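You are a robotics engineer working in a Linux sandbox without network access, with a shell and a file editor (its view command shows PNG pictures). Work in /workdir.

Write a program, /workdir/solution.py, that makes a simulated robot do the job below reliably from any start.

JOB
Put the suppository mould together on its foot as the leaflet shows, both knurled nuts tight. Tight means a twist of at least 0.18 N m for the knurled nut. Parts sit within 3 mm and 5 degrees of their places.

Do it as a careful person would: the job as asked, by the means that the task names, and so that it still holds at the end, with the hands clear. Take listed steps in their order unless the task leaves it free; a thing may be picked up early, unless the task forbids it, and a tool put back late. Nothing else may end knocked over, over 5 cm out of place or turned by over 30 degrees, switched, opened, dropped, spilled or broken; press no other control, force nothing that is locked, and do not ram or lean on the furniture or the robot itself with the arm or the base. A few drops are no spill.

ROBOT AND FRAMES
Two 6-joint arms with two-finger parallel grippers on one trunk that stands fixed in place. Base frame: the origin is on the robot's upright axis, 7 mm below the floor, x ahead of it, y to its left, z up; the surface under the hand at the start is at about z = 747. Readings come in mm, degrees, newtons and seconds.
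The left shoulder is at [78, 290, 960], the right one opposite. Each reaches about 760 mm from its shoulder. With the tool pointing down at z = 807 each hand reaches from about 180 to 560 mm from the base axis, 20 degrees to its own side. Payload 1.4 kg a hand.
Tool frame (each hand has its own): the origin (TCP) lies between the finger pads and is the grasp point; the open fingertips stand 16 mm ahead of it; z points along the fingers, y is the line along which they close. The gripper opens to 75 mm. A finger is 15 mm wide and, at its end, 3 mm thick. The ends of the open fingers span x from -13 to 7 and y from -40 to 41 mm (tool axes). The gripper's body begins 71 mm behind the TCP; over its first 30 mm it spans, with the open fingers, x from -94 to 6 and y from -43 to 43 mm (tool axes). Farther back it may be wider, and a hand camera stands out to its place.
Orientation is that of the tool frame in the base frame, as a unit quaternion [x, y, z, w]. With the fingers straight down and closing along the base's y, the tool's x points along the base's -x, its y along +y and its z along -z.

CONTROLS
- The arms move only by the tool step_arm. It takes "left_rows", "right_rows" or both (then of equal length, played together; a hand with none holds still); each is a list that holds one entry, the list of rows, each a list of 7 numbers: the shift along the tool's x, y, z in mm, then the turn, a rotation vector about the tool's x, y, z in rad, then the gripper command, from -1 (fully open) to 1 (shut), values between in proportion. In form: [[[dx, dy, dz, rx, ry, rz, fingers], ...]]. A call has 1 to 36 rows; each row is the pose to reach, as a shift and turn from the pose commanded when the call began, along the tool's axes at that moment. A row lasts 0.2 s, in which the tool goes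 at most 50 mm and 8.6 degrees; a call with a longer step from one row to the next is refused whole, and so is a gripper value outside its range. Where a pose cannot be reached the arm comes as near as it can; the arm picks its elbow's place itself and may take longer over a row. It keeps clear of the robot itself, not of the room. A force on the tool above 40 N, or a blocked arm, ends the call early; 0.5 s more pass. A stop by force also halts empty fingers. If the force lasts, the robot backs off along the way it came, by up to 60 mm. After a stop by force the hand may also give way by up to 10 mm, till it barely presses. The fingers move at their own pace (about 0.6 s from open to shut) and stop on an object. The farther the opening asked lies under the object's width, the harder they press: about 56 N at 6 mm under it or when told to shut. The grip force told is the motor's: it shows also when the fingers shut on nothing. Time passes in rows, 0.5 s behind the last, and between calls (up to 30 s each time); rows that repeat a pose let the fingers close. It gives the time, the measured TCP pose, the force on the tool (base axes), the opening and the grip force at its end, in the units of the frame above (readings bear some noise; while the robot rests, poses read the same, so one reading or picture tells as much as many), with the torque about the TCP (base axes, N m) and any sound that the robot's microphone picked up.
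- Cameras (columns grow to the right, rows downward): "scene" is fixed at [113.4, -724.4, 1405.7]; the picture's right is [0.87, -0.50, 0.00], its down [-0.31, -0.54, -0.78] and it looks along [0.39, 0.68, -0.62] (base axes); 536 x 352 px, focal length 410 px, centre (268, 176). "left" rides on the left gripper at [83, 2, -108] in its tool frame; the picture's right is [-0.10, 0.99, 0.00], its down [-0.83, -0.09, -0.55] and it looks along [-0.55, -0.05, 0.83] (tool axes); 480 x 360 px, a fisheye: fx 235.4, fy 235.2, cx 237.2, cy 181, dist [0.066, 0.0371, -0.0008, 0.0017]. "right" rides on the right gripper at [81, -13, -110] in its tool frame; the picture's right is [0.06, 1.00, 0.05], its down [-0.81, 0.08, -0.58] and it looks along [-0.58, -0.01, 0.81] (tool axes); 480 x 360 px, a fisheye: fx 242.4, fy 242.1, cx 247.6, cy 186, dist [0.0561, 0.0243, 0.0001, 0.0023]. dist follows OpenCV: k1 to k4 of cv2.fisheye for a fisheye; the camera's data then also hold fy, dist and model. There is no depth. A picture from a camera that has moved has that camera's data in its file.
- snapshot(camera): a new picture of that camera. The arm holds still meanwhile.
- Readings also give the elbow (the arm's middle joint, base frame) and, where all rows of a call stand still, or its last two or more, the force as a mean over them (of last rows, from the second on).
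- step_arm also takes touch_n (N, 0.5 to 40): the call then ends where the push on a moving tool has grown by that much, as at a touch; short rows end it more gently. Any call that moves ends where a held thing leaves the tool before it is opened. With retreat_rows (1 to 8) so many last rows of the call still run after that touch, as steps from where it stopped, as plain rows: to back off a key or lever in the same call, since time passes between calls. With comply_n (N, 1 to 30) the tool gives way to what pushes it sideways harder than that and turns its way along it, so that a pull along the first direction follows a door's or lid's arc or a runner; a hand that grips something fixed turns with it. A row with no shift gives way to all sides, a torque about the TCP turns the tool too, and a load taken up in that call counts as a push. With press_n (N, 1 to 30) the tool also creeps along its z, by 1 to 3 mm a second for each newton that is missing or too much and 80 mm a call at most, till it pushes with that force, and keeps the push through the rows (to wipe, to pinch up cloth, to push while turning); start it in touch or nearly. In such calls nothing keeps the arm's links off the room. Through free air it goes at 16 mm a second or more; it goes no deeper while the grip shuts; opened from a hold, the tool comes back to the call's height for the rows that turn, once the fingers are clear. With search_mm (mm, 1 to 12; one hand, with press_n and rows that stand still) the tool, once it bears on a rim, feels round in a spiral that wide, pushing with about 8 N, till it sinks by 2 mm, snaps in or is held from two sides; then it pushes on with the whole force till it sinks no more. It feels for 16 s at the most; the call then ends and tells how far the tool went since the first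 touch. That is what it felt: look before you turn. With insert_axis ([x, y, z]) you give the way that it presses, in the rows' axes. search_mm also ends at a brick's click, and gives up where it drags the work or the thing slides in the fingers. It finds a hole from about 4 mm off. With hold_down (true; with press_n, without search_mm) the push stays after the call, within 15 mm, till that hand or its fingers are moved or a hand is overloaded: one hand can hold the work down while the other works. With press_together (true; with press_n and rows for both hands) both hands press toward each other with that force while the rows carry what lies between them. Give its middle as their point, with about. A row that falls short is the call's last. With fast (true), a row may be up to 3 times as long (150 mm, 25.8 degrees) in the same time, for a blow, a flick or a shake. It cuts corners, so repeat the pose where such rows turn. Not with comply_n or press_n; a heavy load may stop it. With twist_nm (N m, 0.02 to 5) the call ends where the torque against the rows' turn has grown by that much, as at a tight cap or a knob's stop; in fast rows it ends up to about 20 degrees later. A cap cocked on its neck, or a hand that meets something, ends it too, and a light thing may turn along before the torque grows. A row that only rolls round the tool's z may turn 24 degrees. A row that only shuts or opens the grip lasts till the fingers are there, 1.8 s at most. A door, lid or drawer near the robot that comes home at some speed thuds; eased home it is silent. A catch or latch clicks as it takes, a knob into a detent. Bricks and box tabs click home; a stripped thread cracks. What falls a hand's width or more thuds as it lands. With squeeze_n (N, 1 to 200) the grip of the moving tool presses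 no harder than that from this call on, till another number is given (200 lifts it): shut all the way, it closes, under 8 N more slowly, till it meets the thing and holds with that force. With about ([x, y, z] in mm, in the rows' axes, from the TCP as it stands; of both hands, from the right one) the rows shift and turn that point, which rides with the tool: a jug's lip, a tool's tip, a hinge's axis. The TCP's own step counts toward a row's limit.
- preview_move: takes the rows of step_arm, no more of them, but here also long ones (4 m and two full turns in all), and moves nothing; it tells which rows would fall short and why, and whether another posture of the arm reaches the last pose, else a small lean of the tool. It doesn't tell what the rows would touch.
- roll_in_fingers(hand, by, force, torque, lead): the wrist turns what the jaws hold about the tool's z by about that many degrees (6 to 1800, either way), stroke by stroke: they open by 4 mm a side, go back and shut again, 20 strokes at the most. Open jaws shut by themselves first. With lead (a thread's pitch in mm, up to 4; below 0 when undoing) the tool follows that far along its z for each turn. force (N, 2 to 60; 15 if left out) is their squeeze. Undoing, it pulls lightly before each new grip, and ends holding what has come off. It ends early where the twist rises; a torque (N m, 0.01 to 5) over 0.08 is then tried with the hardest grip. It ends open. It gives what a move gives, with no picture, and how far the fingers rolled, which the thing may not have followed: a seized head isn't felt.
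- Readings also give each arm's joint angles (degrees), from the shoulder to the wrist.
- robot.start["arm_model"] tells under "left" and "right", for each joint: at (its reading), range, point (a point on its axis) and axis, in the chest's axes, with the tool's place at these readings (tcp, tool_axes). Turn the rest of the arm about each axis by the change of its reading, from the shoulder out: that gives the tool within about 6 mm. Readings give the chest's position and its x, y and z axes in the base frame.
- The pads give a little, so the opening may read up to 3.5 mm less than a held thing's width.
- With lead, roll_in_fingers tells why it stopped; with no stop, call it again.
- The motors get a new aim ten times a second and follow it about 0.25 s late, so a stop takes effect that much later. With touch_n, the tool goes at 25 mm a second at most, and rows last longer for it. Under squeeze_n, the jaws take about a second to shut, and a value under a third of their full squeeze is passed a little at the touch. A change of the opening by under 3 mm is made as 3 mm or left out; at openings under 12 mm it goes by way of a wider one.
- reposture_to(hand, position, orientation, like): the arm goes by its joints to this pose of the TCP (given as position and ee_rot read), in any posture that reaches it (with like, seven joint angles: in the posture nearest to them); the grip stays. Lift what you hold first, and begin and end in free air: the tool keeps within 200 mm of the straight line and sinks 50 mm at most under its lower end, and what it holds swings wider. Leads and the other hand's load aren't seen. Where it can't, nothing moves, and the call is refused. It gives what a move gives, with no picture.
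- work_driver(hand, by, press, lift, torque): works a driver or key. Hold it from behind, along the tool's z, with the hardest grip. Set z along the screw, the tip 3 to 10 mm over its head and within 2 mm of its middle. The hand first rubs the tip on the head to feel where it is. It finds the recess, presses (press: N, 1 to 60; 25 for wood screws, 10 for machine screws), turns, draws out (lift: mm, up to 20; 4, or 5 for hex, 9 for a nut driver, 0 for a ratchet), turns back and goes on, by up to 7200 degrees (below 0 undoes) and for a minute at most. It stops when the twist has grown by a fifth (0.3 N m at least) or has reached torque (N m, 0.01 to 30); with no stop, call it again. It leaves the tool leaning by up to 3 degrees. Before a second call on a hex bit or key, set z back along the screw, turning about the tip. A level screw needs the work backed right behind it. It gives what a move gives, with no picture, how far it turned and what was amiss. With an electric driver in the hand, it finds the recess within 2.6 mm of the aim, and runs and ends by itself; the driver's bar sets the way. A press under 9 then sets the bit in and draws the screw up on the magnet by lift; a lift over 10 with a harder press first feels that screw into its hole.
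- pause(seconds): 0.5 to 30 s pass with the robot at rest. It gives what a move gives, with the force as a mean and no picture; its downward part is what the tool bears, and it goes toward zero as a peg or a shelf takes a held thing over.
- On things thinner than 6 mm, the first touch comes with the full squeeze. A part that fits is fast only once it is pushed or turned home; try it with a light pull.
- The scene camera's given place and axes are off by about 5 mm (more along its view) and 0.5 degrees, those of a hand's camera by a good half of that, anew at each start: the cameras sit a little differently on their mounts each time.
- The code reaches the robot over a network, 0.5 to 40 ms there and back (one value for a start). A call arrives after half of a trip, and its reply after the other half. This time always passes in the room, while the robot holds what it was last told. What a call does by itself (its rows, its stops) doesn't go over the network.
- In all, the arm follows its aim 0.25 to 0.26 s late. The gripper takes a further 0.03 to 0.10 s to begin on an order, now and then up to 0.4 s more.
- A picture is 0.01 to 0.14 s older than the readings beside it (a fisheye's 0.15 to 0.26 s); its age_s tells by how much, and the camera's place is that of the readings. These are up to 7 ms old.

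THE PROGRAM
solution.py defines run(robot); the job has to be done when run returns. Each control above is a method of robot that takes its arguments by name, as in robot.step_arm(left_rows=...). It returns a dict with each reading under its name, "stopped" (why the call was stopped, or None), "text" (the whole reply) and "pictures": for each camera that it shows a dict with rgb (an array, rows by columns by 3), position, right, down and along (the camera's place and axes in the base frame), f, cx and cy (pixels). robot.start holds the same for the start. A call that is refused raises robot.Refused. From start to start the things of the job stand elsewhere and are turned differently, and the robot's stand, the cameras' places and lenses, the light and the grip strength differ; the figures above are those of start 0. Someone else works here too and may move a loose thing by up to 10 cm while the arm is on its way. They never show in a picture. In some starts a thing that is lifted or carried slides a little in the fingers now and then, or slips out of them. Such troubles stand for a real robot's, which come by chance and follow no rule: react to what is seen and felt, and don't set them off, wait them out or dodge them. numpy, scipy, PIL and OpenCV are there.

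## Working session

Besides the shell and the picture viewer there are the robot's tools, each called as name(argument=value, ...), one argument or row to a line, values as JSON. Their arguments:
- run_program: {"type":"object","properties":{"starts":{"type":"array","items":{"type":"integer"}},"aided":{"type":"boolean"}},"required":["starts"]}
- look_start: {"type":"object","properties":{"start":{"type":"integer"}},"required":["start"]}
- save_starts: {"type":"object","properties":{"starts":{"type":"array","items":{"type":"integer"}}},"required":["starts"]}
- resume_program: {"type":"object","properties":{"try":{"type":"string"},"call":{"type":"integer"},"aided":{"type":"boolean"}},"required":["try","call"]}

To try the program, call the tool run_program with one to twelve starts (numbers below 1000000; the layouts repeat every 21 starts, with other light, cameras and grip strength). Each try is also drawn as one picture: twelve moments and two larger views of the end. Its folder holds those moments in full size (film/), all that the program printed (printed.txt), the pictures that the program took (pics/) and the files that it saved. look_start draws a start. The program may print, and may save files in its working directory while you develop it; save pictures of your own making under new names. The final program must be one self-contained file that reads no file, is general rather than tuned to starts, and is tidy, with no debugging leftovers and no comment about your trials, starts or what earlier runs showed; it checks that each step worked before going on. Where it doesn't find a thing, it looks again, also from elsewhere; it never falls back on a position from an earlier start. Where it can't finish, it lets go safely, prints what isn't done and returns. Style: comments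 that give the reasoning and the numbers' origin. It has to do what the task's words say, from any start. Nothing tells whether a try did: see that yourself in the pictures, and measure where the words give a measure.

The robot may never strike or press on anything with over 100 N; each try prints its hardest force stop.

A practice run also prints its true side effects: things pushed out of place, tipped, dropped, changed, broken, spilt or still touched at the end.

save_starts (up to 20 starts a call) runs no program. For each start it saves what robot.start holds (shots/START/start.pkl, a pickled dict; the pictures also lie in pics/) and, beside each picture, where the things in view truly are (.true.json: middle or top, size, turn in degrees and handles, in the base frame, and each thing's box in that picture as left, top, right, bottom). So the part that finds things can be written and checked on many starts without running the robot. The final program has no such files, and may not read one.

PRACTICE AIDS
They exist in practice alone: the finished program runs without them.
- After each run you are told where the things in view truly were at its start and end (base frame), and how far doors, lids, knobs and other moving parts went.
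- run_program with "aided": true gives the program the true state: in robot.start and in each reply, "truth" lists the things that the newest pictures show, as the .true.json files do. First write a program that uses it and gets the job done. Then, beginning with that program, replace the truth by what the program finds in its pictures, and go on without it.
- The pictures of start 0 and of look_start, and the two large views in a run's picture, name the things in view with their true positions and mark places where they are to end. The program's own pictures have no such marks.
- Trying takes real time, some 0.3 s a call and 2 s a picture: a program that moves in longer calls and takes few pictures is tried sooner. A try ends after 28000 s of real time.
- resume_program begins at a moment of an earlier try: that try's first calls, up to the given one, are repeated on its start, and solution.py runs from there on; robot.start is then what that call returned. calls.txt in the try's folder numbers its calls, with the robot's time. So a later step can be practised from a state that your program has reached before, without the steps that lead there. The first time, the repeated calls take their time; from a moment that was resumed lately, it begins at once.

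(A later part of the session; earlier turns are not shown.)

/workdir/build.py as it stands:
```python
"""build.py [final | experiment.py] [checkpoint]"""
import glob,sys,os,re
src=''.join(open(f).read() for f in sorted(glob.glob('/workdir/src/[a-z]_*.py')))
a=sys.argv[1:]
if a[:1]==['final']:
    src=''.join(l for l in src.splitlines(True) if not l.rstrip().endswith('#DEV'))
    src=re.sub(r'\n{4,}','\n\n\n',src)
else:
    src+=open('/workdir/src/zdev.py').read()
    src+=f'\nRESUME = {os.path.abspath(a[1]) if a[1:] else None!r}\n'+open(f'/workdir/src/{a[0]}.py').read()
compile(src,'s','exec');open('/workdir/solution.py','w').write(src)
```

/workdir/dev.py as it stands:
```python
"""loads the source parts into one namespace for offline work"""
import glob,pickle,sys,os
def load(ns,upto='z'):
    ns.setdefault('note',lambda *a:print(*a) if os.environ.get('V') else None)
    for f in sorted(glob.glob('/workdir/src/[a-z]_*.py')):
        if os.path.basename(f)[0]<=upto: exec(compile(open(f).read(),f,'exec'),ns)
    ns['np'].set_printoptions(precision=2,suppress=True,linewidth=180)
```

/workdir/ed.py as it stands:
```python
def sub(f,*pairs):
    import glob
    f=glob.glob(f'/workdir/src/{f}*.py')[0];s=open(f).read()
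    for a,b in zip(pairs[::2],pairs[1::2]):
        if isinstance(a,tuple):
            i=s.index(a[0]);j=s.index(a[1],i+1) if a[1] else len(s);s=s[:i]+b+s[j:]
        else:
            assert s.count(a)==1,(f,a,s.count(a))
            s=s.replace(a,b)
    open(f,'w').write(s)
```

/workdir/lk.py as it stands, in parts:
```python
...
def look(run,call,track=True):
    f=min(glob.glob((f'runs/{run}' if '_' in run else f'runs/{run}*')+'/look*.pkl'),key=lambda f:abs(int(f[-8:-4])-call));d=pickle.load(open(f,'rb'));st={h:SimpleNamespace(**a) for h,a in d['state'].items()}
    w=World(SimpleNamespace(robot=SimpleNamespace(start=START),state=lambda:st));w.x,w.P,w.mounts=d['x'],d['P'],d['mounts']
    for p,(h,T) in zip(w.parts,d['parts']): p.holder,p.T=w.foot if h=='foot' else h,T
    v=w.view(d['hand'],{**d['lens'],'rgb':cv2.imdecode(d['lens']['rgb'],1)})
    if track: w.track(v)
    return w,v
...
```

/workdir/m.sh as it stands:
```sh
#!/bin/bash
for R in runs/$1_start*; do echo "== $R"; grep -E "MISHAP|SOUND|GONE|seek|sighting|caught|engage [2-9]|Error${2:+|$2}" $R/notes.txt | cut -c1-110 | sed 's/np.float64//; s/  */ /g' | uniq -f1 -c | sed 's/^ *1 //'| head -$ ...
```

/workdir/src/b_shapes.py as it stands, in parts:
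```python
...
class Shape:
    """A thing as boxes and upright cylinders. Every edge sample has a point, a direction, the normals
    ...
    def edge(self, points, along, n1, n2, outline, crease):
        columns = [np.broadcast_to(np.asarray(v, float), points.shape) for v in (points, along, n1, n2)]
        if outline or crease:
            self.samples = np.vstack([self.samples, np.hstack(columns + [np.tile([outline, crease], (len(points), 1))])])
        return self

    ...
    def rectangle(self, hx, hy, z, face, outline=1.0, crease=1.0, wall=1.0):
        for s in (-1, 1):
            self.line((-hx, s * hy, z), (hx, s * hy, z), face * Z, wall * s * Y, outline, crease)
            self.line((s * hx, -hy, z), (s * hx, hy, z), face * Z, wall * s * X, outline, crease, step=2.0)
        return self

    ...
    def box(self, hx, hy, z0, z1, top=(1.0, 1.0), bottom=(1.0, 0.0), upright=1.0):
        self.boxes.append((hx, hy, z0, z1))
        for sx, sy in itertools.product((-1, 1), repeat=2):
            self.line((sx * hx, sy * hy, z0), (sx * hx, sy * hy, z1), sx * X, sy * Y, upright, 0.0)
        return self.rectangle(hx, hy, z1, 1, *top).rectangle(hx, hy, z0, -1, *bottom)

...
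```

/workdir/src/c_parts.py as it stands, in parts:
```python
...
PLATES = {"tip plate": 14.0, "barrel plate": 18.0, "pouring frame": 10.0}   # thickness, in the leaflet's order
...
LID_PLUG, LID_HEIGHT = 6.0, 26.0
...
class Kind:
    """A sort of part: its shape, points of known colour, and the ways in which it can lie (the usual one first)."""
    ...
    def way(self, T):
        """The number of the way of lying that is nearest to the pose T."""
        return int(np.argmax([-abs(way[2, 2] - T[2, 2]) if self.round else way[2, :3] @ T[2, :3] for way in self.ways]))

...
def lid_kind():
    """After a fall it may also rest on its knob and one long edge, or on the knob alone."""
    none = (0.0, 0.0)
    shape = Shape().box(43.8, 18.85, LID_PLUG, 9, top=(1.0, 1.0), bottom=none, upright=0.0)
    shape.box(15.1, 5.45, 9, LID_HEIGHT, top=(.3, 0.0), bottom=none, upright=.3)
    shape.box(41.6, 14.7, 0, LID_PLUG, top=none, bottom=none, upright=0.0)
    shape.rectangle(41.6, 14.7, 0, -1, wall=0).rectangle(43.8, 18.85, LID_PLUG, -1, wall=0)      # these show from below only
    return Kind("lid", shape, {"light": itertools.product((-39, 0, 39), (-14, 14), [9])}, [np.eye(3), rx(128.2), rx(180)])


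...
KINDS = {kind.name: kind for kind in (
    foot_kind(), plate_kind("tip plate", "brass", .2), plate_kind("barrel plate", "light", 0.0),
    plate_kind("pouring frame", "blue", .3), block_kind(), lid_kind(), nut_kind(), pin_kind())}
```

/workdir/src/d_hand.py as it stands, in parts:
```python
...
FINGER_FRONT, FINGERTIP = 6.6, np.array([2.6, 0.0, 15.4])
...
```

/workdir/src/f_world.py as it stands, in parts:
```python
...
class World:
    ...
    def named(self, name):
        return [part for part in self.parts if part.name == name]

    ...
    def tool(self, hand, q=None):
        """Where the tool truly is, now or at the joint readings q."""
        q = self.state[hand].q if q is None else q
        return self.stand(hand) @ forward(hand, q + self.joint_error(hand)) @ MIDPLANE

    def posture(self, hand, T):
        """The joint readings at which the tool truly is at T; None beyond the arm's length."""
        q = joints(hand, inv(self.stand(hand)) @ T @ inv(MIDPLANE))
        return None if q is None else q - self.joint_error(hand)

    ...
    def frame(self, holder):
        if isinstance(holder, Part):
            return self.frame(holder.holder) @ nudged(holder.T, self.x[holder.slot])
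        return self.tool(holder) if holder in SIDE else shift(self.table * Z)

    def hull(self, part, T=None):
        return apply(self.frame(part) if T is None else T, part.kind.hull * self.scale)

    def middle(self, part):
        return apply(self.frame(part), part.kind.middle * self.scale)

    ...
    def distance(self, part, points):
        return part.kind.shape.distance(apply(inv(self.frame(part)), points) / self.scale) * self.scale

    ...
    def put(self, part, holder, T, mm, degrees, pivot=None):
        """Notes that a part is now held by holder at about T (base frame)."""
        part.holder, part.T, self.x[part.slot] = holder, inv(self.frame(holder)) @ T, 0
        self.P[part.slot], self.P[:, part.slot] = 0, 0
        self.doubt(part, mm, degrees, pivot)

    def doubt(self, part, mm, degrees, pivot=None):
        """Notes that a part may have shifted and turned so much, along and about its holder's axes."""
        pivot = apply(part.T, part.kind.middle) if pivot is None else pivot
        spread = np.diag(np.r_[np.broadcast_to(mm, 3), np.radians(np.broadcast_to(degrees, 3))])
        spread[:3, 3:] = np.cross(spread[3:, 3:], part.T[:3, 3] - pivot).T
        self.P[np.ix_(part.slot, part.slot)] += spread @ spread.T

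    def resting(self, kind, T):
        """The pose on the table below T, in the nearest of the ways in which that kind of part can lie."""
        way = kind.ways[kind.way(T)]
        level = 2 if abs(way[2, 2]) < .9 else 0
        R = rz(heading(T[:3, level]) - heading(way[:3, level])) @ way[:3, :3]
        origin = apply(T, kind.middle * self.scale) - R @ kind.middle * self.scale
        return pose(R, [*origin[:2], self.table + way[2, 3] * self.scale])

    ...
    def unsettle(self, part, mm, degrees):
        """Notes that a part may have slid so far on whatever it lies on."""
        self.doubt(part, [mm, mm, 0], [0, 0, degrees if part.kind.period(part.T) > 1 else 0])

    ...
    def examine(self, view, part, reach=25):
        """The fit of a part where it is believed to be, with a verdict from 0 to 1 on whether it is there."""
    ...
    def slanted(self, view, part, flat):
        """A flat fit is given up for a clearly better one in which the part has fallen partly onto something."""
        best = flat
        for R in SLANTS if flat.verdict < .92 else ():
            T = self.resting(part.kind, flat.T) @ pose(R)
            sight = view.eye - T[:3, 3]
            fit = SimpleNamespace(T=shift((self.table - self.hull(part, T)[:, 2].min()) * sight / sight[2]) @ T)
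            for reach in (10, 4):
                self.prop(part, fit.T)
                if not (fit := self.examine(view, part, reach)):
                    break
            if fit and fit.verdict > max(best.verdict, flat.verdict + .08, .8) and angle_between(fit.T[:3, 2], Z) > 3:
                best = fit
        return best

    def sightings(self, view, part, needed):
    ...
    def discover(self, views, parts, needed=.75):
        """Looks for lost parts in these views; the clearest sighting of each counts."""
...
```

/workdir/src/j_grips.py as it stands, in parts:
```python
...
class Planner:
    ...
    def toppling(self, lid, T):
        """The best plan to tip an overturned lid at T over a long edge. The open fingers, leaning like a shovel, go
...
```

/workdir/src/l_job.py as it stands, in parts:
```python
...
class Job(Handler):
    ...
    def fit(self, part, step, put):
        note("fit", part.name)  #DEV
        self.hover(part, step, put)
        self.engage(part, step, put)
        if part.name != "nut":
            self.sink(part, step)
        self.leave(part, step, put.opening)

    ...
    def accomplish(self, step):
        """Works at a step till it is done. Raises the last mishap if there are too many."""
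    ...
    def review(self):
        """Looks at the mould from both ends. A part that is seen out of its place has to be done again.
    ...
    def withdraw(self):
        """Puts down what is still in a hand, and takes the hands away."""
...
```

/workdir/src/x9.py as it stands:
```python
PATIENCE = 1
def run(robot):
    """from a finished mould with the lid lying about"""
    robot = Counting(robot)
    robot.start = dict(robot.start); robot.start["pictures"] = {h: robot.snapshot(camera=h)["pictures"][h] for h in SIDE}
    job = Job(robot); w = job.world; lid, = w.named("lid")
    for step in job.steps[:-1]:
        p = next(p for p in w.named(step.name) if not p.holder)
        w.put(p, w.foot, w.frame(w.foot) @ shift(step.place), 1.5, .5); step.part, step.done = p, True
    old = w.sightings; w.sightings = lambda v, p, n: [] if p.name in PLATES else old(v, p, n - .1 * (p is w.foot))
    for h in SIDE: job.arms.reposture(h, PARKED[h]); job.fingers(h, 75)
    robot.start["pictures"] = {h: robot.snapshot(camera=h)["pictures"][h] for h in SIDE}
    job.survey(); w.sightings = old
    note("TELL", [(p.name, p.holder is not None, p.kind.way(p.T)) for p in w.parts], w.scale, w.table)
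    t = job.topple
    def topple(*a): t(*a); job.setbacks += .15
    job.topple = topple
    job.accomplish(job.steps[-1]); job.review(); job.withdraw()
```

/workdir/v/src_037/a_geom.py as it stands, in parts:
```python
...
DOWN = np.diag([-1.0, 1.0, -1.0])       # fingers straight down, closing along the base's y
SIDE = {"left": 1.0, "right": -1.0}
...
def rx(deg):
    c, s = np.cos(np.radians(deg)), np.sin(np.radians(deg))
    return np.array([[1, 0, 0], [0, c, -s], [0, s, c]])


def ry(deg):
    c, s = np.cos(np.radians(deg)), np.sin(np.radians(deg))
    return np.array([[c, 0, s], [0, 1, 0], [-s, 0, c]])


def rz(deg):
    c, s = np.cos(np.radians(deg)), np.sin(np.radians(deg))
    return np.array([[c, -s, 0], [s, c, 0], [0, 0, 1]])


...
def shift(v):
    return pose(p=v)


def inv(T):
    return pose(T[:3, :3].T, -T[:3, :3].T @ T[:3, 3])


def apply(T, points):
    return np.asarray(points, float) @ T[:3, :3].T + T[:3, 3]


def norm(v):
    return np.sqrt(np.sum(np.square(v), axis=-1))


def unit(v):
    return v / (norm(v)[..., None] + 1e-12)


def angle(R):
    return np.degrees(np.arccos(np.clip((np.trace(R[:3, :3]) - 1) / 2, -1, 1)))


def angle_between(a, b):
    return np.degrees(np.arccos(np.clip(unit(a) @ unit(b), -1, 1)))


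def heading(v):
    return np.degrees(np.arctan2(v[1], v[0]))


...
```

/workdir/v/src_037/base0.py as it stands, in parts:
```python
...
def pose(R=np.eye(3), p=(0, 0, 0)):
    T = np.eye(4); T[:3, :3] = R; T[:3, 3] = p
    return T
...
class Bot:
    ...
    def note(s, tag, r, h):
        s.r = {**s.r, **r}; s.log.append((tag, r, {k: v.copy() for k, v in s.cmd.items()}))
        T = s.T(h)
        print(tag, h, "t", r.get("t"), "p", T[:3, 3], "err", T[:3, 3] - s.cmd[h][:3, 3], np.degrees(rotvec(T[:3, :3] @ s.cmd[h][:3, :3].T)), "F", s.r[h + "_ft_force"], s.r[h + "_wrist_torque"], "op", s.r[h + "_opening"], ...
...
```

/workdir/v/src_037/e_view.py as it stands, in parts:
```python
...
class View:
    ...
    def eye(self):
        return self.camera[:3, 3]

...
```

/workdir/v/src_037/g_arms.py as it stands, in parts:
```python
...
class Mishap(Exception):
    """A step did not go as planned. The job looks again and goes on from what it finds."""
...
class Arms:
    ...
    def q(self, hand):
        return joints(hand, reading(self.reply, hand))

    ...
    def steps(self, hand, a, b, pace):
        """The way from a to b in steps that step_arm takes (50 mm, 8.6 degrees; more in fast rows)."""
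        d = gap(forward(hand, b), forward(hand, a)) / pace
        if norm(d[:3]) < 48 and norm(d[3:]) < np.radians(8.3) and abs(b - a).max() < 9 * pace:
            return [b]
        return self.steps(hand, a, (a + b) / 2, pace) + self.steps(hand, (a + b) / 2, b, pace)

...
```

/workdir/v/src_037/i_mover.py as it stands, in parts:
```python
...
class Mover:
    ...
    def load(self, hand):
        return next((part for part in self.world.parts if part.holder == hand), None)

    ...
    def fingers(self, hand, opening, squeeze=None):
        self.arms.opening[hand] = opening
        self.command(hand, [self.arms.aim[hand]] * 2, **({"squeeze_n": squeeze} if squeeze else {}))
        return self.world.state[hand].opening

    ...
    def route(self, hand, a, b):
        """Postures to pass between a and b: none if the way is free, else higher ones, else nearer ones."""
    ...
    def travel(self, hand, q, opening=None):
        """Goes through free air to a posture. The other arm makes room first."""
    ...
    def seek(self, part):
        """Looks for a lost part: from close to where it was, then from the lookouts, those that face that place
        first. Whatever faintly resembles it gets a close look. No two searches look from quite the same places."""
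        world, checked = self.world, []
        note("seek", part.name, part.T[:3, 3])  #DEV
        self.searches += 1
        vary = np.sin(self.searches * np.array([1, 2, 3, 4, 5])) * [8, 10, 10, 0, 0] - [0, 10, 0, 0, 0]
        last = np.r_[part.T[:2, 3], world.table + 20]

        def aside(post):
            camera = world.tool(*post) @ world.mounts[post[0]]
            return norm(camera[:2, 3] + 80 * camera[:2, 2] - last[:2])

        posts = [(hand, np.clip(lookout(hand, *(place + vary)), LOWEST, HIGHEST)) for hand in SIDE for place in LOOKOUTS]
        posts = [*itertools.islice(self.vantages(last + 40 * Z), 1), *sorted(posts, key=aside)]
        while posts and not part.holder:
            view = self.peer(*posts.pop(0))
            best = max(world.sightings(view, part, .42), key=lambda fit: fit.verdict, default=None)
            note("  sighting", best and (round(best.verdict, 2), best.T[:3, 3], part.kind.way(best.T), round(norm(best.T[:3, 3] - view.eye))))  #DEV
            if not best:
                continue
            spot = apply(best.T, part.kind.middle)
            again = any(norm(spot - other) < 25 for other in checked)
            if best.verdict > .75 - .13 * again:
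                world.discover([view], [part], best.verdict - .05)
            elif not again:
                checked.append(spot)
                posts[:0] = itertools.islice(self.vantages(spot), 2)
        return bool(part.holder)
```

View /workdir/v/m.png

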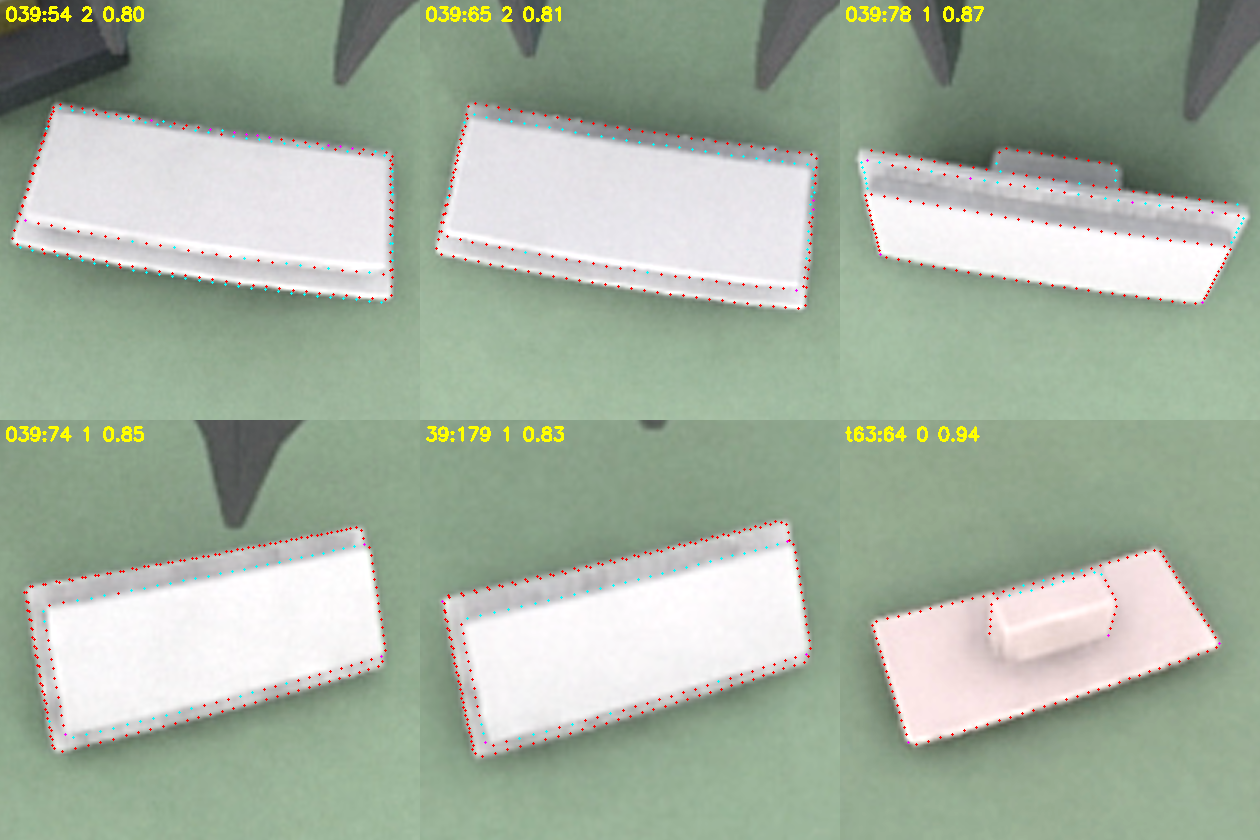

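```bash
cd /workdir && export OMP_NUM_THREADS=1 OPENBLAS_NUM_THREADS=1 && cat > t25.py <<'EOF'
from lk import *
S=[]
for c in (52,54,61,63,65,72,74,76,78,85,89,91,121,123,137,139,157,179,194):
    w,v=look('039',c);lid,=w.named('lid')
    if not lid.holder: w.discover([v],[lid],.7)
    if lid.holder: w.unsettle(lid,2,2);w.doubt(lid,1,.5);S.append((w,v,lid))
def shape(px,py,pz,rim,solid=0):
    none=(0,0)
    s=Shape().box(43.8,18.85,6,9,top=(1,1),bottom=none,upright=0).box(15.1,5.45,9,26,top=(.3,0),bottom=none,upright=.3)
    s.box(px+solid,py+solid,pz,6,top=none,bottom=none,upright=0).rectangle(px,py,pz,-1,1,wall=0)
    if rim: s.rectangle(43.8,18.85,rim,-1,1,wall=0)
    return s
print([l.kind.way(l.T) for w,v,l in S],S[0][0].scale)
for a in [(41.6,14.7,0,6),(41,14,0,6),(40.6,13.6,0,6),(40.2,13.2,0,6),(40.6,13.6,0,6.5),(40.6,13.6,0,0),(41,14,0,0),(40.8,13.8,.3,6.3)]:
    KINDS['lid'].shape=shape(*a);r=np.array([w.examine(v,l).verdict for w,v,l in S]);print(a,r.mean().round(3),(r*100).astype(int))
EOF
python3 t25.py
```

```text
[2, 2, 2, 2, 2, 1, 1, 1, 1, 1, 1, 1, 1, 1, 1, 1, 1, 1, 1] 1.0386754620558707
(41.6, 14.7, 0, 6) 0.822 [83 81 83 85 83 71 85 91 87 73 87 84 70 79 85 76 83 83 85]
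(41, 14, 0, 6) 0.831 [80 80 80 92 92 89 99 84 90 91 83 80 62 66 63 75 69 98 98]
(40.6, 13.6, 0, 6) 0.794 [75 74 73 88 88 88 98 79 81 75 67 79 63 70 61 72 69 97 99]
(40.2, 13.2, 0, 6) 0.756 [79 79 80 78 87 72 92 69 71 71 66 69 57 70 71 67 67 91 90]
(40.6, 13.6, 0, 6.5) 0.808 [77 77 77 89 90 91 98 65 83 81 67 77 69 72 71 73 75 97 98]
(40.6, 13.6, 0, 0) 0.834 [74 77 89 96 97 97 97 78 74 92 67 68 74 80 67 80 71 97 98]
(41, 14, 0, 0) 0.908 [78 78 79 95 98 99 98 90 96 98 90 93 86 87 91 88 75 98 98]
(40.8, 13.8, 0.3, 6.3) 0.842 [80 79 78 91 92 91 99 81 91 87 81 82 73 71 70 78 72 98 99]
```

```bash
cd /workdir && cat > /tmp/e.py <<'EOF'
from ed import sub
sub('c_',
('    shape.box(41.6','    return Kind("lid"'),'''    shape.box(41, 14, 0, LID_PLUG, top=none, bottom=none, upright=0.0).rectangle(41, 14, 0, -1, wall=0)   # it shows from below only
''')
sub('f_',
'''angle_between(fit.T[:3, 2], Z) > 3:
                best = fit
        return best
''','''self.propped(part, fit.T):
                best = fit
        return best

    def propped(self, part, T):
        """Whether a part at T does not lie flat, with something near enough to hold it so."""
        crowd = np.vstack([self.hull(other) for other in self.parts if other is not part])
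        tilt = angle(inv(T) @ self.resting(part.kind, T))
        return tilt > 3 and part.kind.shape.distance(apply(inv(T), crowd) / self.scale).min() < 10
''')
sub('i_','world.discover([view], [part], best.verdict - .05)','world.discover([view], [part], min(best.verdict - .05, .75))')
s=open('/workdir/src/x9.py').read()
s=s.replace("    t = job.topple\n    def topple(*a): t(*a); job.setbacks += .15\n    job.topple = topple\n","    t = Job.topple\n    def topple(*a): t(*a); job.setbacks += .15\n    Job.topple = topple\n")
s=s.replace("    job.accomplish(job.steps[-1]); job.review(); job.withdraw()","    try: job.accomplish(job.steps[-1]); job.review()\n    except Mishap as m: print(m)\n    job.withdraw()")
open('/workdir/src/x9.py','w').write(s)
EOF
python3 -c "exec(open('/tmp/e.py').read())"; python3 build.py x9
```

```text
(no output)
```

resume_program(
  try="037_start1009",
  call=892,
  aided=true,
)

```text
start 1009: the program ran to its end; ended at 3075 s after 199 calls; force stops 0; side effects: none; picture: runs/041_start1009/film.png
truly, at the start (base frame, mm): tip plate middle [409.0, -367.0, 746.0], turned 97.0 degrees; barrel plate middle [560.0, 231.0, 748.0], turned -138.0 degrees; pouring frame middle [326.0, 46.0, 744.0], turned 117.0 degrees; guide pin middle [419.0, -158.0, 745.0], turned 64.0 degrees; guide pin middle [482.0, -229.0, 745.0], turned 93.0 degrees; dust lid middle [557.0, -309.0, 752.0], turned 79.0 degrees; knurled nut middle [684.0, -165.0, 754.0], turned -68.0 degrees; knurled nut middle [659.0, 62.0, 754.0], turned -148.0 degrees; pin block middle [484.0, -39.0, 756.0], turned -72.0 degrees; mould foot middle [606.0, -113.0, 774.0], turned -96.0 degrees
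truly, at the end (base frame, mm): tip plate middle [465.0, -277.0, 763.0], turned -114.0 degrees; barrel plate middle [465.0, -277.0, 780.0], turned -114.0 degrees; pouring frame middle [465.0, -277.0, 795.0], turned 66.0 degrees; guide pin middle [442.0, -328.0, 787.0], turned 143.0 degrees; guide pin middle [488.0, -226.0, 787.0], turned 45.0 degrees; dust lid middle [401.0, -488.0, 758.0], turned 119.0 degrees; knurled nut middle [499.0, -203.0, 815.0], turned 102.0 degrees; knurled nut middle [432.0, -350.0, 815.0], turned -8.0 degrees; mould foot middle [466.0, -276.0, 774.0], turned -114.0 degrees
the lid has been moved
```

```bash
cd /workdir && R=runs/041_start1009; grep -vE "settle|CHECK| look" $R/notes.txt | cut -c1-130 | sed 's/np.float64//; s/  */ /g' | head -50
```

```text
50 TELL [('foot', True, 0), ('tip plate', True, 0), ('barrel plate', True, 0), ('pouring frame', True, 0), ('pin block', True, 0),
50 pick right lid 0 0 way 2
58 shut 38.90 36.40
59 in hand [-0.21 -0. 1.44] [-0.03 0.15 -0.03]
61 set down lid [ 380. -500. 767.65]
65 lower [ 0.55 -0.48 0.06] [-0.28 -0.19 0.02] [0.0, -0.2, 0.1] 2.24
69 topple right 2 0.30
76 lag [-0.74 1.25]
77 lag [0.43 1.46]
78 seek lid [ 380.12 -499.43 27.04]
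81 sighting ((0.78), array([ 408.61, -483.07, 759.52]), 1, 241)
81 topple right 1 1.00
91 lag [-0.8 0.46]
92 lag [-0.61 1.76]
93 seek lid [ 407.78 -483.22 21.17]
96 sighting ((0.99), array([ 417.34, -477.84, 759.74]), 1, 227)
96 topple right 1 1.40
104 lag [0.78 1.47]
105 lag [0.98 0.1 ]
106 seek lid [ 416.64 -478.01 21.18]
109 sighting ((0.98), array([ 423.09, -474.78, 759.96]), 1, 226)
109 topple right 1 1.57
118 lag [-0.03 -0.01]
119 lag [-0.46 0.46]
120 seek lid [ 422.01 -474.26 21.2 ]
123 sighting ((0.99), array([ 428.54, -470.65, 760.23]), 1, 225)
123 pick right lid 0 0 way 1
130 shut 32.60 36.40
131 in hand [1.11 0.14 1.05] [ 0.07 0.28 -0. ]
133 set down lid [ 389.21 -494.69 760.23]
137 lower [ 0.89 -0.85 -1.75] [-0.24 0.01 0.06] [0.3, -0.2, -0.7] 2.27
141 topple right 1 0.46
151 lag [-0.33 0.34]
152 lag [-0.04 0.69]
153 seek lid [ 390.67 -494.1 21.1 ]
156 sighting ((0.99), array([ 394.2 , -493.97, 760.85]), 1, 223)
156 topple right 1 0.56
166 lag [-0.69 0.08]
167 lag [0.2 1.2]
168 seek lid [ 393.06 -493.56 21.17]
171 sighting ((0.57), array([ 415.08, -483.18, 739.88]), 0, 251)
173 sighting ((0.71), array([ 753.09, -249.92, 739.88]), 0, 556)
175 sighting ((0.68), array([ 750.39, -193.2 , 760.45]), 1, 245)
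177 sighting ((0.44), array([ 869.4 , -535.04, 740.6 ]), 0, 493)
180 sighting ((0.65), array([ 777.05, -273.36, 739.77]), 0, 565)
182 sighting ((0.72), array([ 750.71, -227.63, 760.86]), 1, 279)
184 sighting ((0.6), array([ 754.34, -147.71, 760.5 ]), 1, 265)
186 sighting ((0.51), array([ 873.3 , -534.29, 739.89]), 0, 526)
188 sighting ((0.45), array([ 873.04, -277.15, 739.93]), 0, 562)
190 sighting None
```

```bash
cd /workdir && cat > /tmp/e.py <<'EOF'
from ed import sub
sub('c_','''"""After a fall it may also rest on its knob and one long edge, or on the knob alone."""''','''"""After a fall it may also rest on its knob, on one long edge, or on both."""''',
'[np.eye(3), rx(128.2), rx(180)])','[np.eye(3), rx(128.2), rx(180), rx(90)])',
'''    return Kind("lid", shape, {"light": itertools.product((-39, 0, 39), (-14, 14), [9])}, ''','''    probes = {"light": itertools.product((-39, 0, 39), (-14, 14), [9])}
    return Kind("lid", shape, probes, ''')
sub('j_',
('    def toppling(self','            if along @'),'''    def toppling(self, lid, T):
        """The best plan to tip an overturned lid at T over a long edge. The open fingers, leaning like a shovel, go
        in under the plate on both sides of the knob, raise it and push it over; a level push would only slide it."""
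        world, plans = self.world, []
        edges = apply(T, world.scale * np.array([[0, -18.85, 9], [0, 18.85, 9]]))
        for hand, side in itertools.product(SIDE, (-1, 1)):
            along = side * unit(np.cross(Z, T[:3, 0]))
            R = rz(heading(-along)) @ ry(30) @ DOWN
            start = pose(R, edges[np.argmax(edges @ (Z - along))] - 7 * along - 12 * Z - R @ FINGERTIP)
            ways = [10 * along, 28 * along + 13 * Z, 50 * along + 10 * Z]
''')
sub('i_','''            if best.verdict > .75 - .13 * again:''','''            if best.verdict > .75 - .13 * (again and norm(spot - last) < 220):''')
EOF
python3 -c "exec(open('/tmp/e.py').read())"; python3 build.py x0 runs/041_start1009/ck69.pkl; ls runs/041_start1009/ck*; head -3 runs/041_start1009/calls.txt; wc -l runs/041_start1009/calls.txt
```

```text
runs/041_start1009/ck106.pkl
runs/041_start1009/ck120.pkl
runs/041_start1009/ck141.pkl
runs/041_start1009/ck153.pkl
runs/041_start1009/ck168.pkl
runs/041_start1009/ck50.pkl
runs/041_start1009/ck69.pkl
runs/041_start1009/ck78.pkl
runs/041_start1009/ck93.pkl
1 1.9 s reposture_to
2 3.0 s reposture_to
3 6.8 s step_arm
1091 runs/041_start1009/calls.txt
```

```bash
cd /workdir && python3 build.py x9
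```

```text
(no output)
```

resume_program(
  try="037_start1009",
  call=892,
)

```text
start 1009: the program ran to its end; ended at 2864 s after 143 calls; force stops 0; side effects: none; picture: runs/042_start1009/film.png
truly, at the start (base frame, mm): tip plate middle [409.0, -367.0, 746.0], turned 97.0 degrees; barrel plate middle [560.0, 231.0, 748.0], turned -138.0 degrees; pouring frame middle [326.0, 46.0, 744.0], turned 117.0 degrees; guide pin middle [419.0, -158.0, 745.0], turned 64.0 degrees; guide pin middle [482.0, -229.0, 745.0], turned 93.0 degrees; dust lid middle [557.0, -309.0, 752.0], turned 79.0 degrees; knurled nut middle [684.0, -165.0, 754.0], turned -68.0 degrees; knurled nut middle [659.0, 62.0, 754.0], turned -148.0 degrees; pin block middle [484.0, -39.0, 756.0], turned -72.0 degrees; mould foot middle [606.0, -113.0, 774.0], turned -96.0 degrees
truly, at the end (base frame, mm): tip plate middle [465.0, -277.0, 763.0], turned -114.0 degrees; barrel plate middle [465.0, -277.0, 780.0], turned -114.0 degrees; pouring frame middle [465.0, -277.0, 795.0], turned 66.0 degrees; guide pin middle [442.0, -328.0, 787.0], turned 143.0 degrees; guide pin middle [488.0, -225.0, 787.0], turned 45.0 degrees; dust lid middle [465.0, -276.0, 807.0], turned -114.0 degrees; knurled nut middle [499.0, -203.0, 815.0], turned 102.0 degrees; knurled nut middle [432.0, -350.0, 815.0], turned -8.0 degrees; mould foot middle [466.0, -276.0, 774.0], turned -114.0 degrees
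```

```bash
cd /workdir && R=runs/042_start1009; grep -vE "settle|CHECK| look" $R/notes.txt | cut -c1-130 | sed 's/np.float64//; s/  */ /g' | head -50
```

```text
50 TELL [('foot', True, 0), ('tip plate', True, 0), ('barrel plate', True, 0), ('pouring frame', True, 0), ('pin block', True, 0),
50 pick right lid 0 0 way 2
58 shut 38.50 36.40
59 in hand [-0.53 -0.13 0.65] [-0.04 0.03 -0.21]
61 set down lid [ 380. -500. 766.88]
65 lower [ 0.04 -0.59 -0.4 ] [-0.39 -0.05 0.04] [-0.1, 0.5, -0.2] 2.23
69 topple right 2 0.48
76 lag [0.09 1.07]
77 lag [0.89 0.71]
78 lag [-0.1 2.12]
79 seek lid [ 380.49 -500.13 27.05]
82 sighting ((0.88), array([ 421.79, -478.56, 759.73]), 1, 250)
82 pick right lid 0 0 way 1
90 shut 32.60 36.40
91 in hand [-0.27 1.28 0.47] [ 0.06 -0.06 0.12]
93 set down lid [ 389.2 -494.69 759.9 ]
97 lower [ 0.87 -0.75 -0.62] [-0.38 -0.14 0.02] [-0.4, -0.1, -0.1] 2.24
101 topple right 1 0.61
109 lag [-0.31 -0.11]
110 lag [-0.32 1.13]
111 lag [0.52 2.59]
112 seek lid [ 391.04 -494.96 21.12]
115 sighting ((0.94), array([ 423.61, -476.28, 739.53]), 0, 259)
115 pick right lid 0 0 way 0
122 shut 11.90 11.44
123 in hand [ 0.4 -0.02 1.36] [ 0.07 0.22 -0.07]
125 fit lid
131 lower [-1.61 0.69 -0.1 ] [0.33 0.14 0.16] [-1.4, -0.5, -1.3] 2.55
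132 lower [-1.27 -0.09 -5.69] [ 0.16 0.43 -0.1 ] [1.8, 0.0, -0.4] 2.55
133 engage 0 [0. 0.] [-0.51 1.39 -6.34] 0.49
137 jolted guide pin 0.72 0.88 [-0.41 0.03 3.37 -0.13 0.52 0. ]
137 seated [-0.06 1.4 -0.35] True
141 review tip plate [ 0. 0. -0.66]
141 review barrel plate [-0. 0. -1.22]
141 review pouring frame [-0.48 0.57 -0.26]
141 review guide pin [-0.92 0.84 0.25]
141 review guide pin [-1.07 0.68 0.19]
141 review nut [ 0.14 -0.05 0.01]
141 review nut [-0.04 -0.08 -0.16]
141 review lid [ 0.16 1.4 -0.93]
```

```bash
cd /workdir && export OMP_NUM_THREADS=1 OPENBLAS_NUM_THREADS=1 && cat > t26.py <<'EOF'
from lk import *
for f in sorted(glob.glob('runs/0[23]*/notes.txt')):
    for l in open(f):
        if 'left the tool' in l:
            c=int(l.split()[0]);run=f.split('/')[1]
            ck=glob.glob(f'runs/{run}/ck{c}.pkl')
            if not ck: print(run,c,'no ck');continue
            d=pickle.load(open(ck[0],'rb'));held=[(i,p) for i,p in enumerate(d['parts']) if p['holder'] in SIDE]
            if not held: continue
            i,p=held[0];at=np.array(d['reply'][p['holder']+'_position'])-d['x'][1]*Z
            print(run,c,i,apply(inv(d['parts'][0]['T']),at).round())
EOF
python3 t26.py
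```

```text
031_start12 555 no ck
033_start15 127 no ck
034_start15 161 8 [202. 111.  60.]
034_start15 207 9 [185. 189.  46.]
035_start52 414 8 [-424.   60.   47.]
035_start55 216 3 [148.  -8. 107.]
035_start55 389 3 [ 35.  -1. 125.]
036_start55 171 1 [ 89. 192.  70.]
036_start55 305 9 [  56. -211.   45.]
036_start55 578 5 [-203. -111.   71.]
039_start1009 128 5 [-444.  142.   56.]
```

```bash
cd /workdir && cat > src/x10.py <<'EOF'
# practice: lets parts fall near the mould
_hover = Job.hover
def hover(self, part, step, put):
    w, hand = self.world, put.hand
    rng = np.random.default_rng(int(w.table * 1e6))
    if not getattr(step, "dropped", 0) and rng.random() < (.3 if part.name in PLATES else .7):
        T = shift((step.mouth * w.scale + 25) * Z) @ put.T @ put.grip.T
        stops = self.route(hand, self.arms.q(hand), self.posture(hand, T))
        path = np.vstack([np.linspace(u, v, 30) for u, v in zip(stops, stops[1:])])
        near = [q for q in path if (abs(apply(inv(w.frame(w.foot)) @ w.tool(hand, q) @ part.T, part.kind.middle)[:2]) < [125, 60]).all()]
        self.travel(hand, near[rng.integers(len(near) * .8)])
        at = apply(inv(w.frame(w.foot)), w.middle(part))
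        self.fingers(hand, min(75, part.grip.width + 25)); self.fingers(hand, 0)
        truth = self.robot.snapshot(camera=hand).get("truth", []) + self.robot.snapshot(camera="scene").get("truth", [])
        foot = next((t for t in truth if "foot" in t["name"]), None)
        note("DROP", part.name, at.round(), foot and {(*(w.foot.T[:3, :3].T @ (np.array(t["centre"]) - foot["centre"]) + [0, 0, 34]).round().tolist(), t["tilt"]) for t in truth if part.name in t["name"]})
        step.dropped = True
        raise Mishap("practice drop")
    step.dropped = True
    return _hover(self, part, step, put)
Job.hover = hover
PATIENCE = 5
EOF
python3 build.py x10
```

```text
(no output)
```

run_program(
  starts=[67,68,69,70,71,72,73,74,75,76],
  aided=true,
)

```text
start 67: the program ran to its end; ended at 816 s after 289 calls; force stops 0; side effects: none; picture: runs/043_start67/film.png
truly, at the start (base frame, mm): tip plate middle [353.0, 313.0, 749.0], turned -13.0 degrees; barrel plate middle [657.0, -100.0, 751.0], turned 76.0 degrees; pouring frame middle [568.0, 332.0, 747.0], turned -25.0 degrees; guide pin middle [457.0, -174.0, 748.0], turned 108.0 degrees; guide pin middle [331.0, 113.0, 748.0], turned 102.0 degrees; dust lid middle [489.0, -255.0, 755.0], turned -17.0 degrees; knurled nut middle [431.0, -75.0, 756.0], turned -172.0 degrees; knurled nut middle [518.0, -175.0, 756.0], turned 158.0 degrees; pin block middle [439.0, 86.0, 785.0], turned 104.0 degrees; mould foot middle [550.0, 93.0, 774.0], turned -90.0 degrees
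truly, at the end (base frame, mm): tip plate middle [513.0, 123.0, 757.0], turned 8.0 degrees; barrel plate middle [657.0, -100.0, 751.0], turned 76.0 degrees; pouring frame middle [417.0, 422.0, 747.0], turned 0.0 degrees; guide pin middle [457.0, -174.0, 748.0], turned 108.0 degrees; guide pin middle [331.0, 113.0, 748.0], turned 102.0 degrees; dust lid middle [489.0, -255.0, 755.0], turned -17.0 degrees; knurled nut middle [431.0, -75.0, 756.0], turned -172.0 degrees; knurled nut middle [518.0, -175.0, 756.0], turned 158.0 degrees; mould foot middle [478.0, 250.0, 774.0], turned -113.0 degrees
Giving up: Mishap('there is no way to get at the tip plate').
Not done: tip plate, barrel plate, pouring frame, guide pin, guide pin, nut, nut, lid.
811 6

start 68: the program ran to its end; ended at 2117 s after 746 calls; force stops 0; side effects: none; picture: runs/043_start68/film.png
truly, at the start (base frame, mm): tip plate middle [374.0, -189.0, 739.0], turned -170.0 degrees; barrel plate middle [429.0, 267.0, 741.0], turned -88.0 degrees; pouring frame middle [596.0, 181.0, 737.0], turned 94.0 degrees; guide pin middle [348.0, 37.0, 739.0], turned 101.0 degrees; guide pin middle [427.0, -269.0, 739.0], turned 8.0 degrees; dust lid middle [576.0, -303.0, 745.0], turned 112.0 degrees; knurled nut middle [398.0, -38.0, 747.0], turned 133.0 degrees; knurled nut middle [393.0, -111.0, 747.0], turned 148.0 degrees; pin block middle [466.0, -10.0, 778.0], turned 111.0 degrees; mould foot middle [600.0, -100.0, 767.0], turned -71.0 degrees
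truly, at the end (base frame, mm): tip plate middle [476.0, -221.0, 757.0], turned -88.0 degrees; barrel plate middle [476.0, -221.0, 773.0], turned -88.0 degrees; pouring frame middle [476.0, -221.0, 787.0], turned 92.0 degrees; guide pin middle [477.0, -277.0, 780.0], turned 50.0 degrees; guide pin middle [474.0, -166.0, 780.0], turned -9.0 degrees; dust lid middle [475.0, -221.0, 800.0], turned 92.0 degrees; knurled nut middle [474.0, -142.0, 807.0], turned 83.0 degrees; knurled nut middle [479.0, -301.0, 807.0], turned 101.0 degrees; mould foot middle [476.0, -222.0, 767.0], turned -88.0 degrees; scrap tray middle [412.0, 795.0, 747.0], turned -81.0 degrees
The mould is together and both nuts are tight.
2249 3

start 69: the program ran to its end; ended at 3776 s after 1187 calls; force stops 0; side effects: none; picture: runs/043_start69/film.png
truly, at the start (base frame, mm): tip plate middle [604.0, 127.0, 751.0], turned 103.0 degrees; barrel plate middle [608.0, -360.0, 753.0], turned 100.0 degrees; pouring frame middle [411.0, 212.0, 750.0], turned -27.0 degrees; guide pin middle [469.0, -138.0, 751.0], turned -162.0 degrees; guide pin middle [435.0, -276.0, 751.0], turned -170.0 degrees; dust lid middle [381.0, -120.0, 757.0], turned 93.0 degrees; knurled nut middle [380.0, -247.0, 759.0], turned -30.0 degrees; knurled nut middle [448.0, -412.0, 759.0], turned -151.0 degrees; pin block middle [443.0, -31.0, 761.0], turned -70.0 degrees; mould foot middle [570.0, -134.0, 777.0], turned -121.0 degrees
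truly, at the end (base frame, mm): tip plate middle [461.0, -246.0, 768.0], turned 76.0 degrees; barrel plate middle [462.0, -246.0, 783.0], turned -104.0 degrees; pouring frame middle [462.0, -246.0, 797.0], turned 76.0 degrees; guide pin middle [461.0, -230.0, 799.0], turned -6.0 degrees; guide pin middle [449.0, -296.0, 790.0], turned -149.0 degrees; dust lid middle [402.0, -459.0, 757.0], turned 60.0 degrees; knurled nut middle [479.0, -172.0, 815.0], turned -69.0 degrees; knurled nut middle [443.0, -318.0, 815.0], turned 141.0 degrees; mould foot middle [461.0, -245.0, 777.0], turned -104.0 degrees
Giving up: Mishap('the lid does not go in').
Not done: lid.
5168 9

start 70: the program ran to its end; ended at 1367 s after 448 calls; force stops 0; side effects: none; picture: runs/043_start70/film.png
truly, at the start (base frame, mm): tip plate middle [428.0, -321.0, 755.0], turned -167.0 degrees; barrel plate middle [402.0, 257.0, 757.0], turned -103.0 degrees; pouring frame middle [569.0, 304.0, 753.0], turned 122.0 degrees; guide pin middle [315.0, -61.0, 754.0], turned -46.0 degrees; guide pin middle [527.0, 225.0, 754.0], turned -134.0 degrees; dust lid middle [427.0, -246.0, 760.0], turned 169.0 degrees; knurled nut middle [601.0, -238.0, 762.0], turned 93.0 degrees; knurled nut middle [459.0, -101.0, 762.0], turned 151.0 degrees; pin block middle [495.0, 85.0, 770.0], turned -111.0 degrees; mould foot middle [569.0, 5.0, 781.0], turned -107.0 degrees
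truly, at the end (base frame, mm): tip plate middle [400.0, -135.0, 771.0], turned -129.0 degrees; barrel plate middle [400.0, -136.0, 787.0], turned -129.0 degrees; pouring frame middle [403.0, -133.0, 819.0], turned -129.0 degrees; guide pin middle [315.0, -61.0, 754.0], turned -46.0 degrees; guide pin middle [527.0, 225.0, 754.0], turned -134.0 degrees; dust lid middle [423.0, -420.0, 760.0], turned 0.0 degrees; knurled nut middle [601.0, -238.0, 762.0], turned 93.0 degrees; knurled nut middle [366.0, 61.0, 762.0], turned 152.0 degrees; mould foot middle [400.0, -135.0, 781.0], turned -129.0 degrees
Giving up: Mishap('there is no way to get at the pouring frame').
Not done: pouring frame, guide pin, guide pin, nut, nut, lid.
1217 7

start 71: the program ran to its end; ended at 1010 s after 334 calls; force stops 0; side effects: none; picture: runs/043_start71/film.png
truly, at the start (base frame, mm): tip plate middle [475.0, 134.0, 740.0], turned 178.0 degrees; barrel plate middle [581.0, -443.0, 742.0], turned -63.0 degrees; pouring frame middle [654.0, 65.0, 738.0], turned -89.0 degrees; guide pin middle [325.0, -26.0, 739.0], turned 133.0 degrees; guide pin middle [608.0, -287.0, 739.0], turned -67.0 degrees; dust lid middle [331.0, -315.0, 746.0], turned 158.0 degrees; knurled nut middle [399.0, -152.0, 748.0], turned 31.0 degrees; knurled nut middle [321.0, -81.0, 748.0], turned 129.0 degrees; mould foot middle [522.0, -133.0, 768.0], turned -104.0 degrees; pin block middle [411.0, 31.0, 750.0], turned -44.0 degrees
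truly, at the end (base frame, mm): tip plate middle [459.0, -176.0, 758.0], turned -84.0 degrees; barrel plate middle [459.0, -177.0, 775.0], turned 97.0 degrees; pouring frame middle [459.0, -176.0, 789.0], turned -83.0 degrees; guide pin middle [325.0, -26.0, 739.0], turned 133.0 degrees; guide pin middle [608.0, -287.0, 739.0], turned -67.0 degrees; dust lid middle [331.0, -315.0, 746.0], turned 158.0 degrees; knurled nut middle [413.0, -420.0, 748.0], turned 32.0 degrees; knurled nut middle [321.0, -81.0, 748.0], turned 129.0 degrees; mould foot middle [459.0, -177.0, 768.0], turned -84.0 degrees
Giving up: Mishap('there is no way to get at the pouring frame').
Not done: pouring frame, guide pin, guide pin, nut, nut, lid.
1023 6

start 72: the program ran to its end; ended at 1125 s after 387 calls; force stops 0; side effects: none; picture: runs/043_start72/film.png
truly, at the start (base frame, mm): tip plate middle [431.0, -291.0, 747.0], turned -161.0 degrees; barrel plate middle [513.0, 179.0, 749.0], turned -25.0 degrees; pouring frame middle [566.0, 315.0, 745.0], turned -126.0 degrees; guide pin middle [444.0, -7.0, 746.0], turned -164.0 degrees; guide pin middle [334.0, 75.0, 746.0], turned 19.0 degrees; dust lid middle [595.0, -312.0, 753.0], turned 53.0 degrees; knurled nut middle [440.0, -121.0, 755.0], turned 177.0 degrees; knurled nut middle [382.0, -57.0, 755.0], turned -124.0 degrees; pin block middle [451.0, 67.0, 757.0], turned -102.0 degrees; mould foot middle [568.0, -68.0, 775.0], turned -105.0 degrees
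truly, at the end (base frame, mm): tip plate middle [376.0, -489.0, 794.0], turned 149.0 degrees; barrel plate middle [513.0, 179.0, 749.0], turned -25.0 degrees; pouring frame middle [566.0, 315.0, 745.0], turned -126.0 degrees; guide pin middle [444.0, -7.0, 746.0], turned -163.0 degrees; guide pin middle [334.0, 75.0, 746.0], turned 19.0 degrees; dust lid middle [383.0, -503.0, 753.0], turned 8.0 degrees; knurled nut middle [432.0, 324.0, 755.0], turned 177.0 degrees; knurled nut middle [382.0, -57.0, 755.0], turned -124.0 degrees; mould foot middle [352.0, -381.0, 775.0], turned -124.0 degrees
Giving up: Mishap('the tip plate has turned in the fingers').
While withdrawing, the tip plate is not where it was.
Not done: tip plate, barrel plate, pouring frame, guide pin, guide pin, nut, nut, lid.
1108 6

start 73: the program ran to its end; ended at 2583 s after 927 calls; force stops 0; side effects: none; picture: runs/043_start73/film.png
truly, at the start (base frame, mm): tip plate middle [365.0, 239.0, 745.0], turned 13.0 degrees; barrel plate middle [685.0, 47.0, 747.0], turned 100.0 degrees; pouring frame middle [574.0, 356.0, 743.0], turned -82.0 degrees; guide pin middle [543.0, -140.0, 745.0], turned -122.0 degrees; guide pin middle [466.0, 365.0, 745.0], turned -117.0 degrees; dust lid middle [668.0, -164.0, 751.0], turned -70.0 degrees; knurled nut middle [335.0, -61.0, 753.0], turned -62.0 degrees; knurled nut middle [590.0, -207.0, 753.0], turned -55.0 degrees; pin block middle [491.0, 42.0, 761.0], turned -79.0 degrees
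truly, at the end (base frame, mm): tip plate middle [469.0, 289.0, 763.0], turned -70.0 degrees; barrel plate middle [468.0, 289.0, 779.0], turned 110.0 degrees; pouring frame middle [468.0, 289.0, 793.0], turned 110.0 degrees; dust lid middle [668.0, -164.0, 751.0], turned -70.0 degrees; knurled nut middle [208.0, 175.0, 752.0], turned 122.0 degrees; knurled nut middle [496.0, 214.0, 813.0], turned 37.0 degrees; mould foot middle [469.0, 289.0, 773.0], turned -70.0 degrees
Giving up: Mishap('there is no way to get at the nut').
Not done: nut, lid.
2853 11

start 74: the program ran to its end; ended at 1283 s after 447 calls; force stops 0; side effects: sm pin0 is still touched; picture: runs/043_start74/film.png
truly, at the start (base frame, mm): tip plate middle [444.0, 160.0, 744.0], turned -113.0 degrees; barrel plate middle [509.0, -525.0, 746.0], turned -34.0 degrees; pouring frame middle [570.0, 228.0, 742.0], turned 86.0 degrees; guide pin middle [369.0, 125.0, 744.0], turned -13.0 degrees; guide pin middle [603.0, 54.0, 744.0], turned 170.0 degrees; dust lid middle [483.0, -387.0, 750.0], turned 151.0 degrees; knurled nut middle [310.0, -454.0, 752.0], turned -79.0 degrees; knurled nut middle [410.0, -311.0, 752.0], turned -17.0 degrees; pin block middle [432.0, -72.0, 754.0], turned -93.0 degrees; mould foot middle [528.0, -165.0, 771.0], turned -132.0 degrees; leaflet middle [776.0, -181.0, 870.0], turned -98.0 degrees
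truly, at the end (base frame, mm): tip plate middle [430.0, -195.0, 761.0], turned -158.0 degrees; barrel plate middle [431.0, -194.0, 777.0], turned 22.0 degrees; pouring frame middle [455.0, -246.0, 752.0], turned 22.0 degrees; guide pin middle [262.0, -436.0, 946.0], turned -168.0 degrees; guide pin middle [603.0, 54.0, 744.0], turned 170.0 degrees; dust lid middle [483.0, -387.0, 750.0], turned 151.0 degrees; knurled nut middle [310.0, -454.0, 752.0], turned -79.0 degrees; knurled nut middle [353.0, -314.0, 751.0], turned 151.0 degrees; mould foot middle [430.0, -194.0, 771.0], turned -158.0 degrees
Giving up: Mishap('the guide pin does not get to its place').
Not done: guide pin, guide pin, nut, nut, lid.
1273 3

start 75: the program ran to its end; ended at 2106 s after 798 calls; force stops 0; side effects: none; picture: runs/043_start75/film.png
truly, at the start (base frame, mm): tip plate middle [353.0, 78.0, 756.0], turned -83.0 degrees; barrel plate middle [563.0, -298.0, 758.0], turned 5.0 degrees; pouring frame middle [498.0, 152.0, 754.0], turned 173.0 degrees; guide pin middle [510.0, 254.0, 755.0], turned -18.0 degrees; guide pin middle [437.0, -142.0, 755.0], turned 52.0 degrees; dust lid middle [438.0, -403.0, 762.0], turned 6.0 degrees; knurled nut middle [420.0, -179.0, 763.0], turned -170.0 degrees; knurled nut middle [344.0, -170.0, 763.0], turned -20.0 degrees; pin block middle [437.0, -3.0, 766.0], turned -79.0 degrees; mould foot middle [563.0, -134.0, 782.0], turned -90.0 degrees
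truly, at the end (base frame, mm): tip plate middle [468.0, -209.0, 773.0], turned -98.0 degrees; barrel plate middle [469.0, -209.0, 788.0], turned 82.0 degrees; pouring frame middle [468.0, -209.0, 802.0], turned 82.0 degrees; guide pin middle [461.0, -262.0, 795.0], turned 67.0 degrees; guide pin middle [476.0, -156.0, 795.0], turned 6.0 degrees; dust lid middle [468.0, -210.0, 814.0], turned 82.0 degrees; knurled nut middle [479.0, -133.0, 822.0], turned 141.0 degrees; knurled nut middle [457.0, -286.0, 822.0], turned -48.0 degrees; mould foot middle [468.0, -209.0, 782.0], turned -98.0 degrees
The mould is together and both nuts are tight.
2525 4

start 76: the program ran to its end; ended at 1007 s after 329 calls; force stops 0; side effects: none; picture: runs/043_start76/film.png
truly, at the start (base frame, mm): tip plate middle [572.0, 146.0, 744.0], turned -161.0 degrees; barrel plate middle [580.0, -392.0, 746.0], turned -93.0 degrees; pouring frame middle [381.0, 140.0, 742.0], turned 27.0 degrees; guide pin middle [631.0, -247.0, 744.0], turned 122.0 degrees; guide pin middle [399.0, -105.0, 744.0], turned -84.0 degrees; dust lid middle [362.0, -259.0, 750.0], turned 145.0 degrees; knurled nut middle [535.0, -271.0, 751.0], turned -97.0 degrees; knurled nut middle [529.0, -348.0, 751.0], turned -94.0 degrees; pin block middle [463.0, 31.0, 754.0], turned -140.0 degrees; mould foot middle [530.0, -119.0, 770.0], turned -98.0 degrees
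truly, at the end (base frame, mm): tip plate middle [463.0, -181.0, 760.0], turned 80.0 degrees; barrel plate middle [464.0, -182.0, 776.0], turned 80.0 degrees; pouring frame middle [465.0, -74.0, 773.0], turned 60.0 degrees; guide pin middle [631.0, -247.0, 744.0], turned 122.0 degrees; guide pin middle [351.0, -43.0, 744.0], turned -154.0 degrees; dust lid middle [430.0, -421.0, 750.0], turned 0.0 degrees; knurled nut middle [535.0, -271.0, 751.0], turned -97.0 degrees; knurled nut middle [529.0, -348.0, 751.0], turned -94.0 degrees; mould foot middle [463.0, -182.0, 770.0], turned -100.0 degrees
Giving up: Mishap('there is no way to get at the pouring frame').
Not done: pouring frame, guide pin, guide pin, nut, nut, lid.
957 7
```

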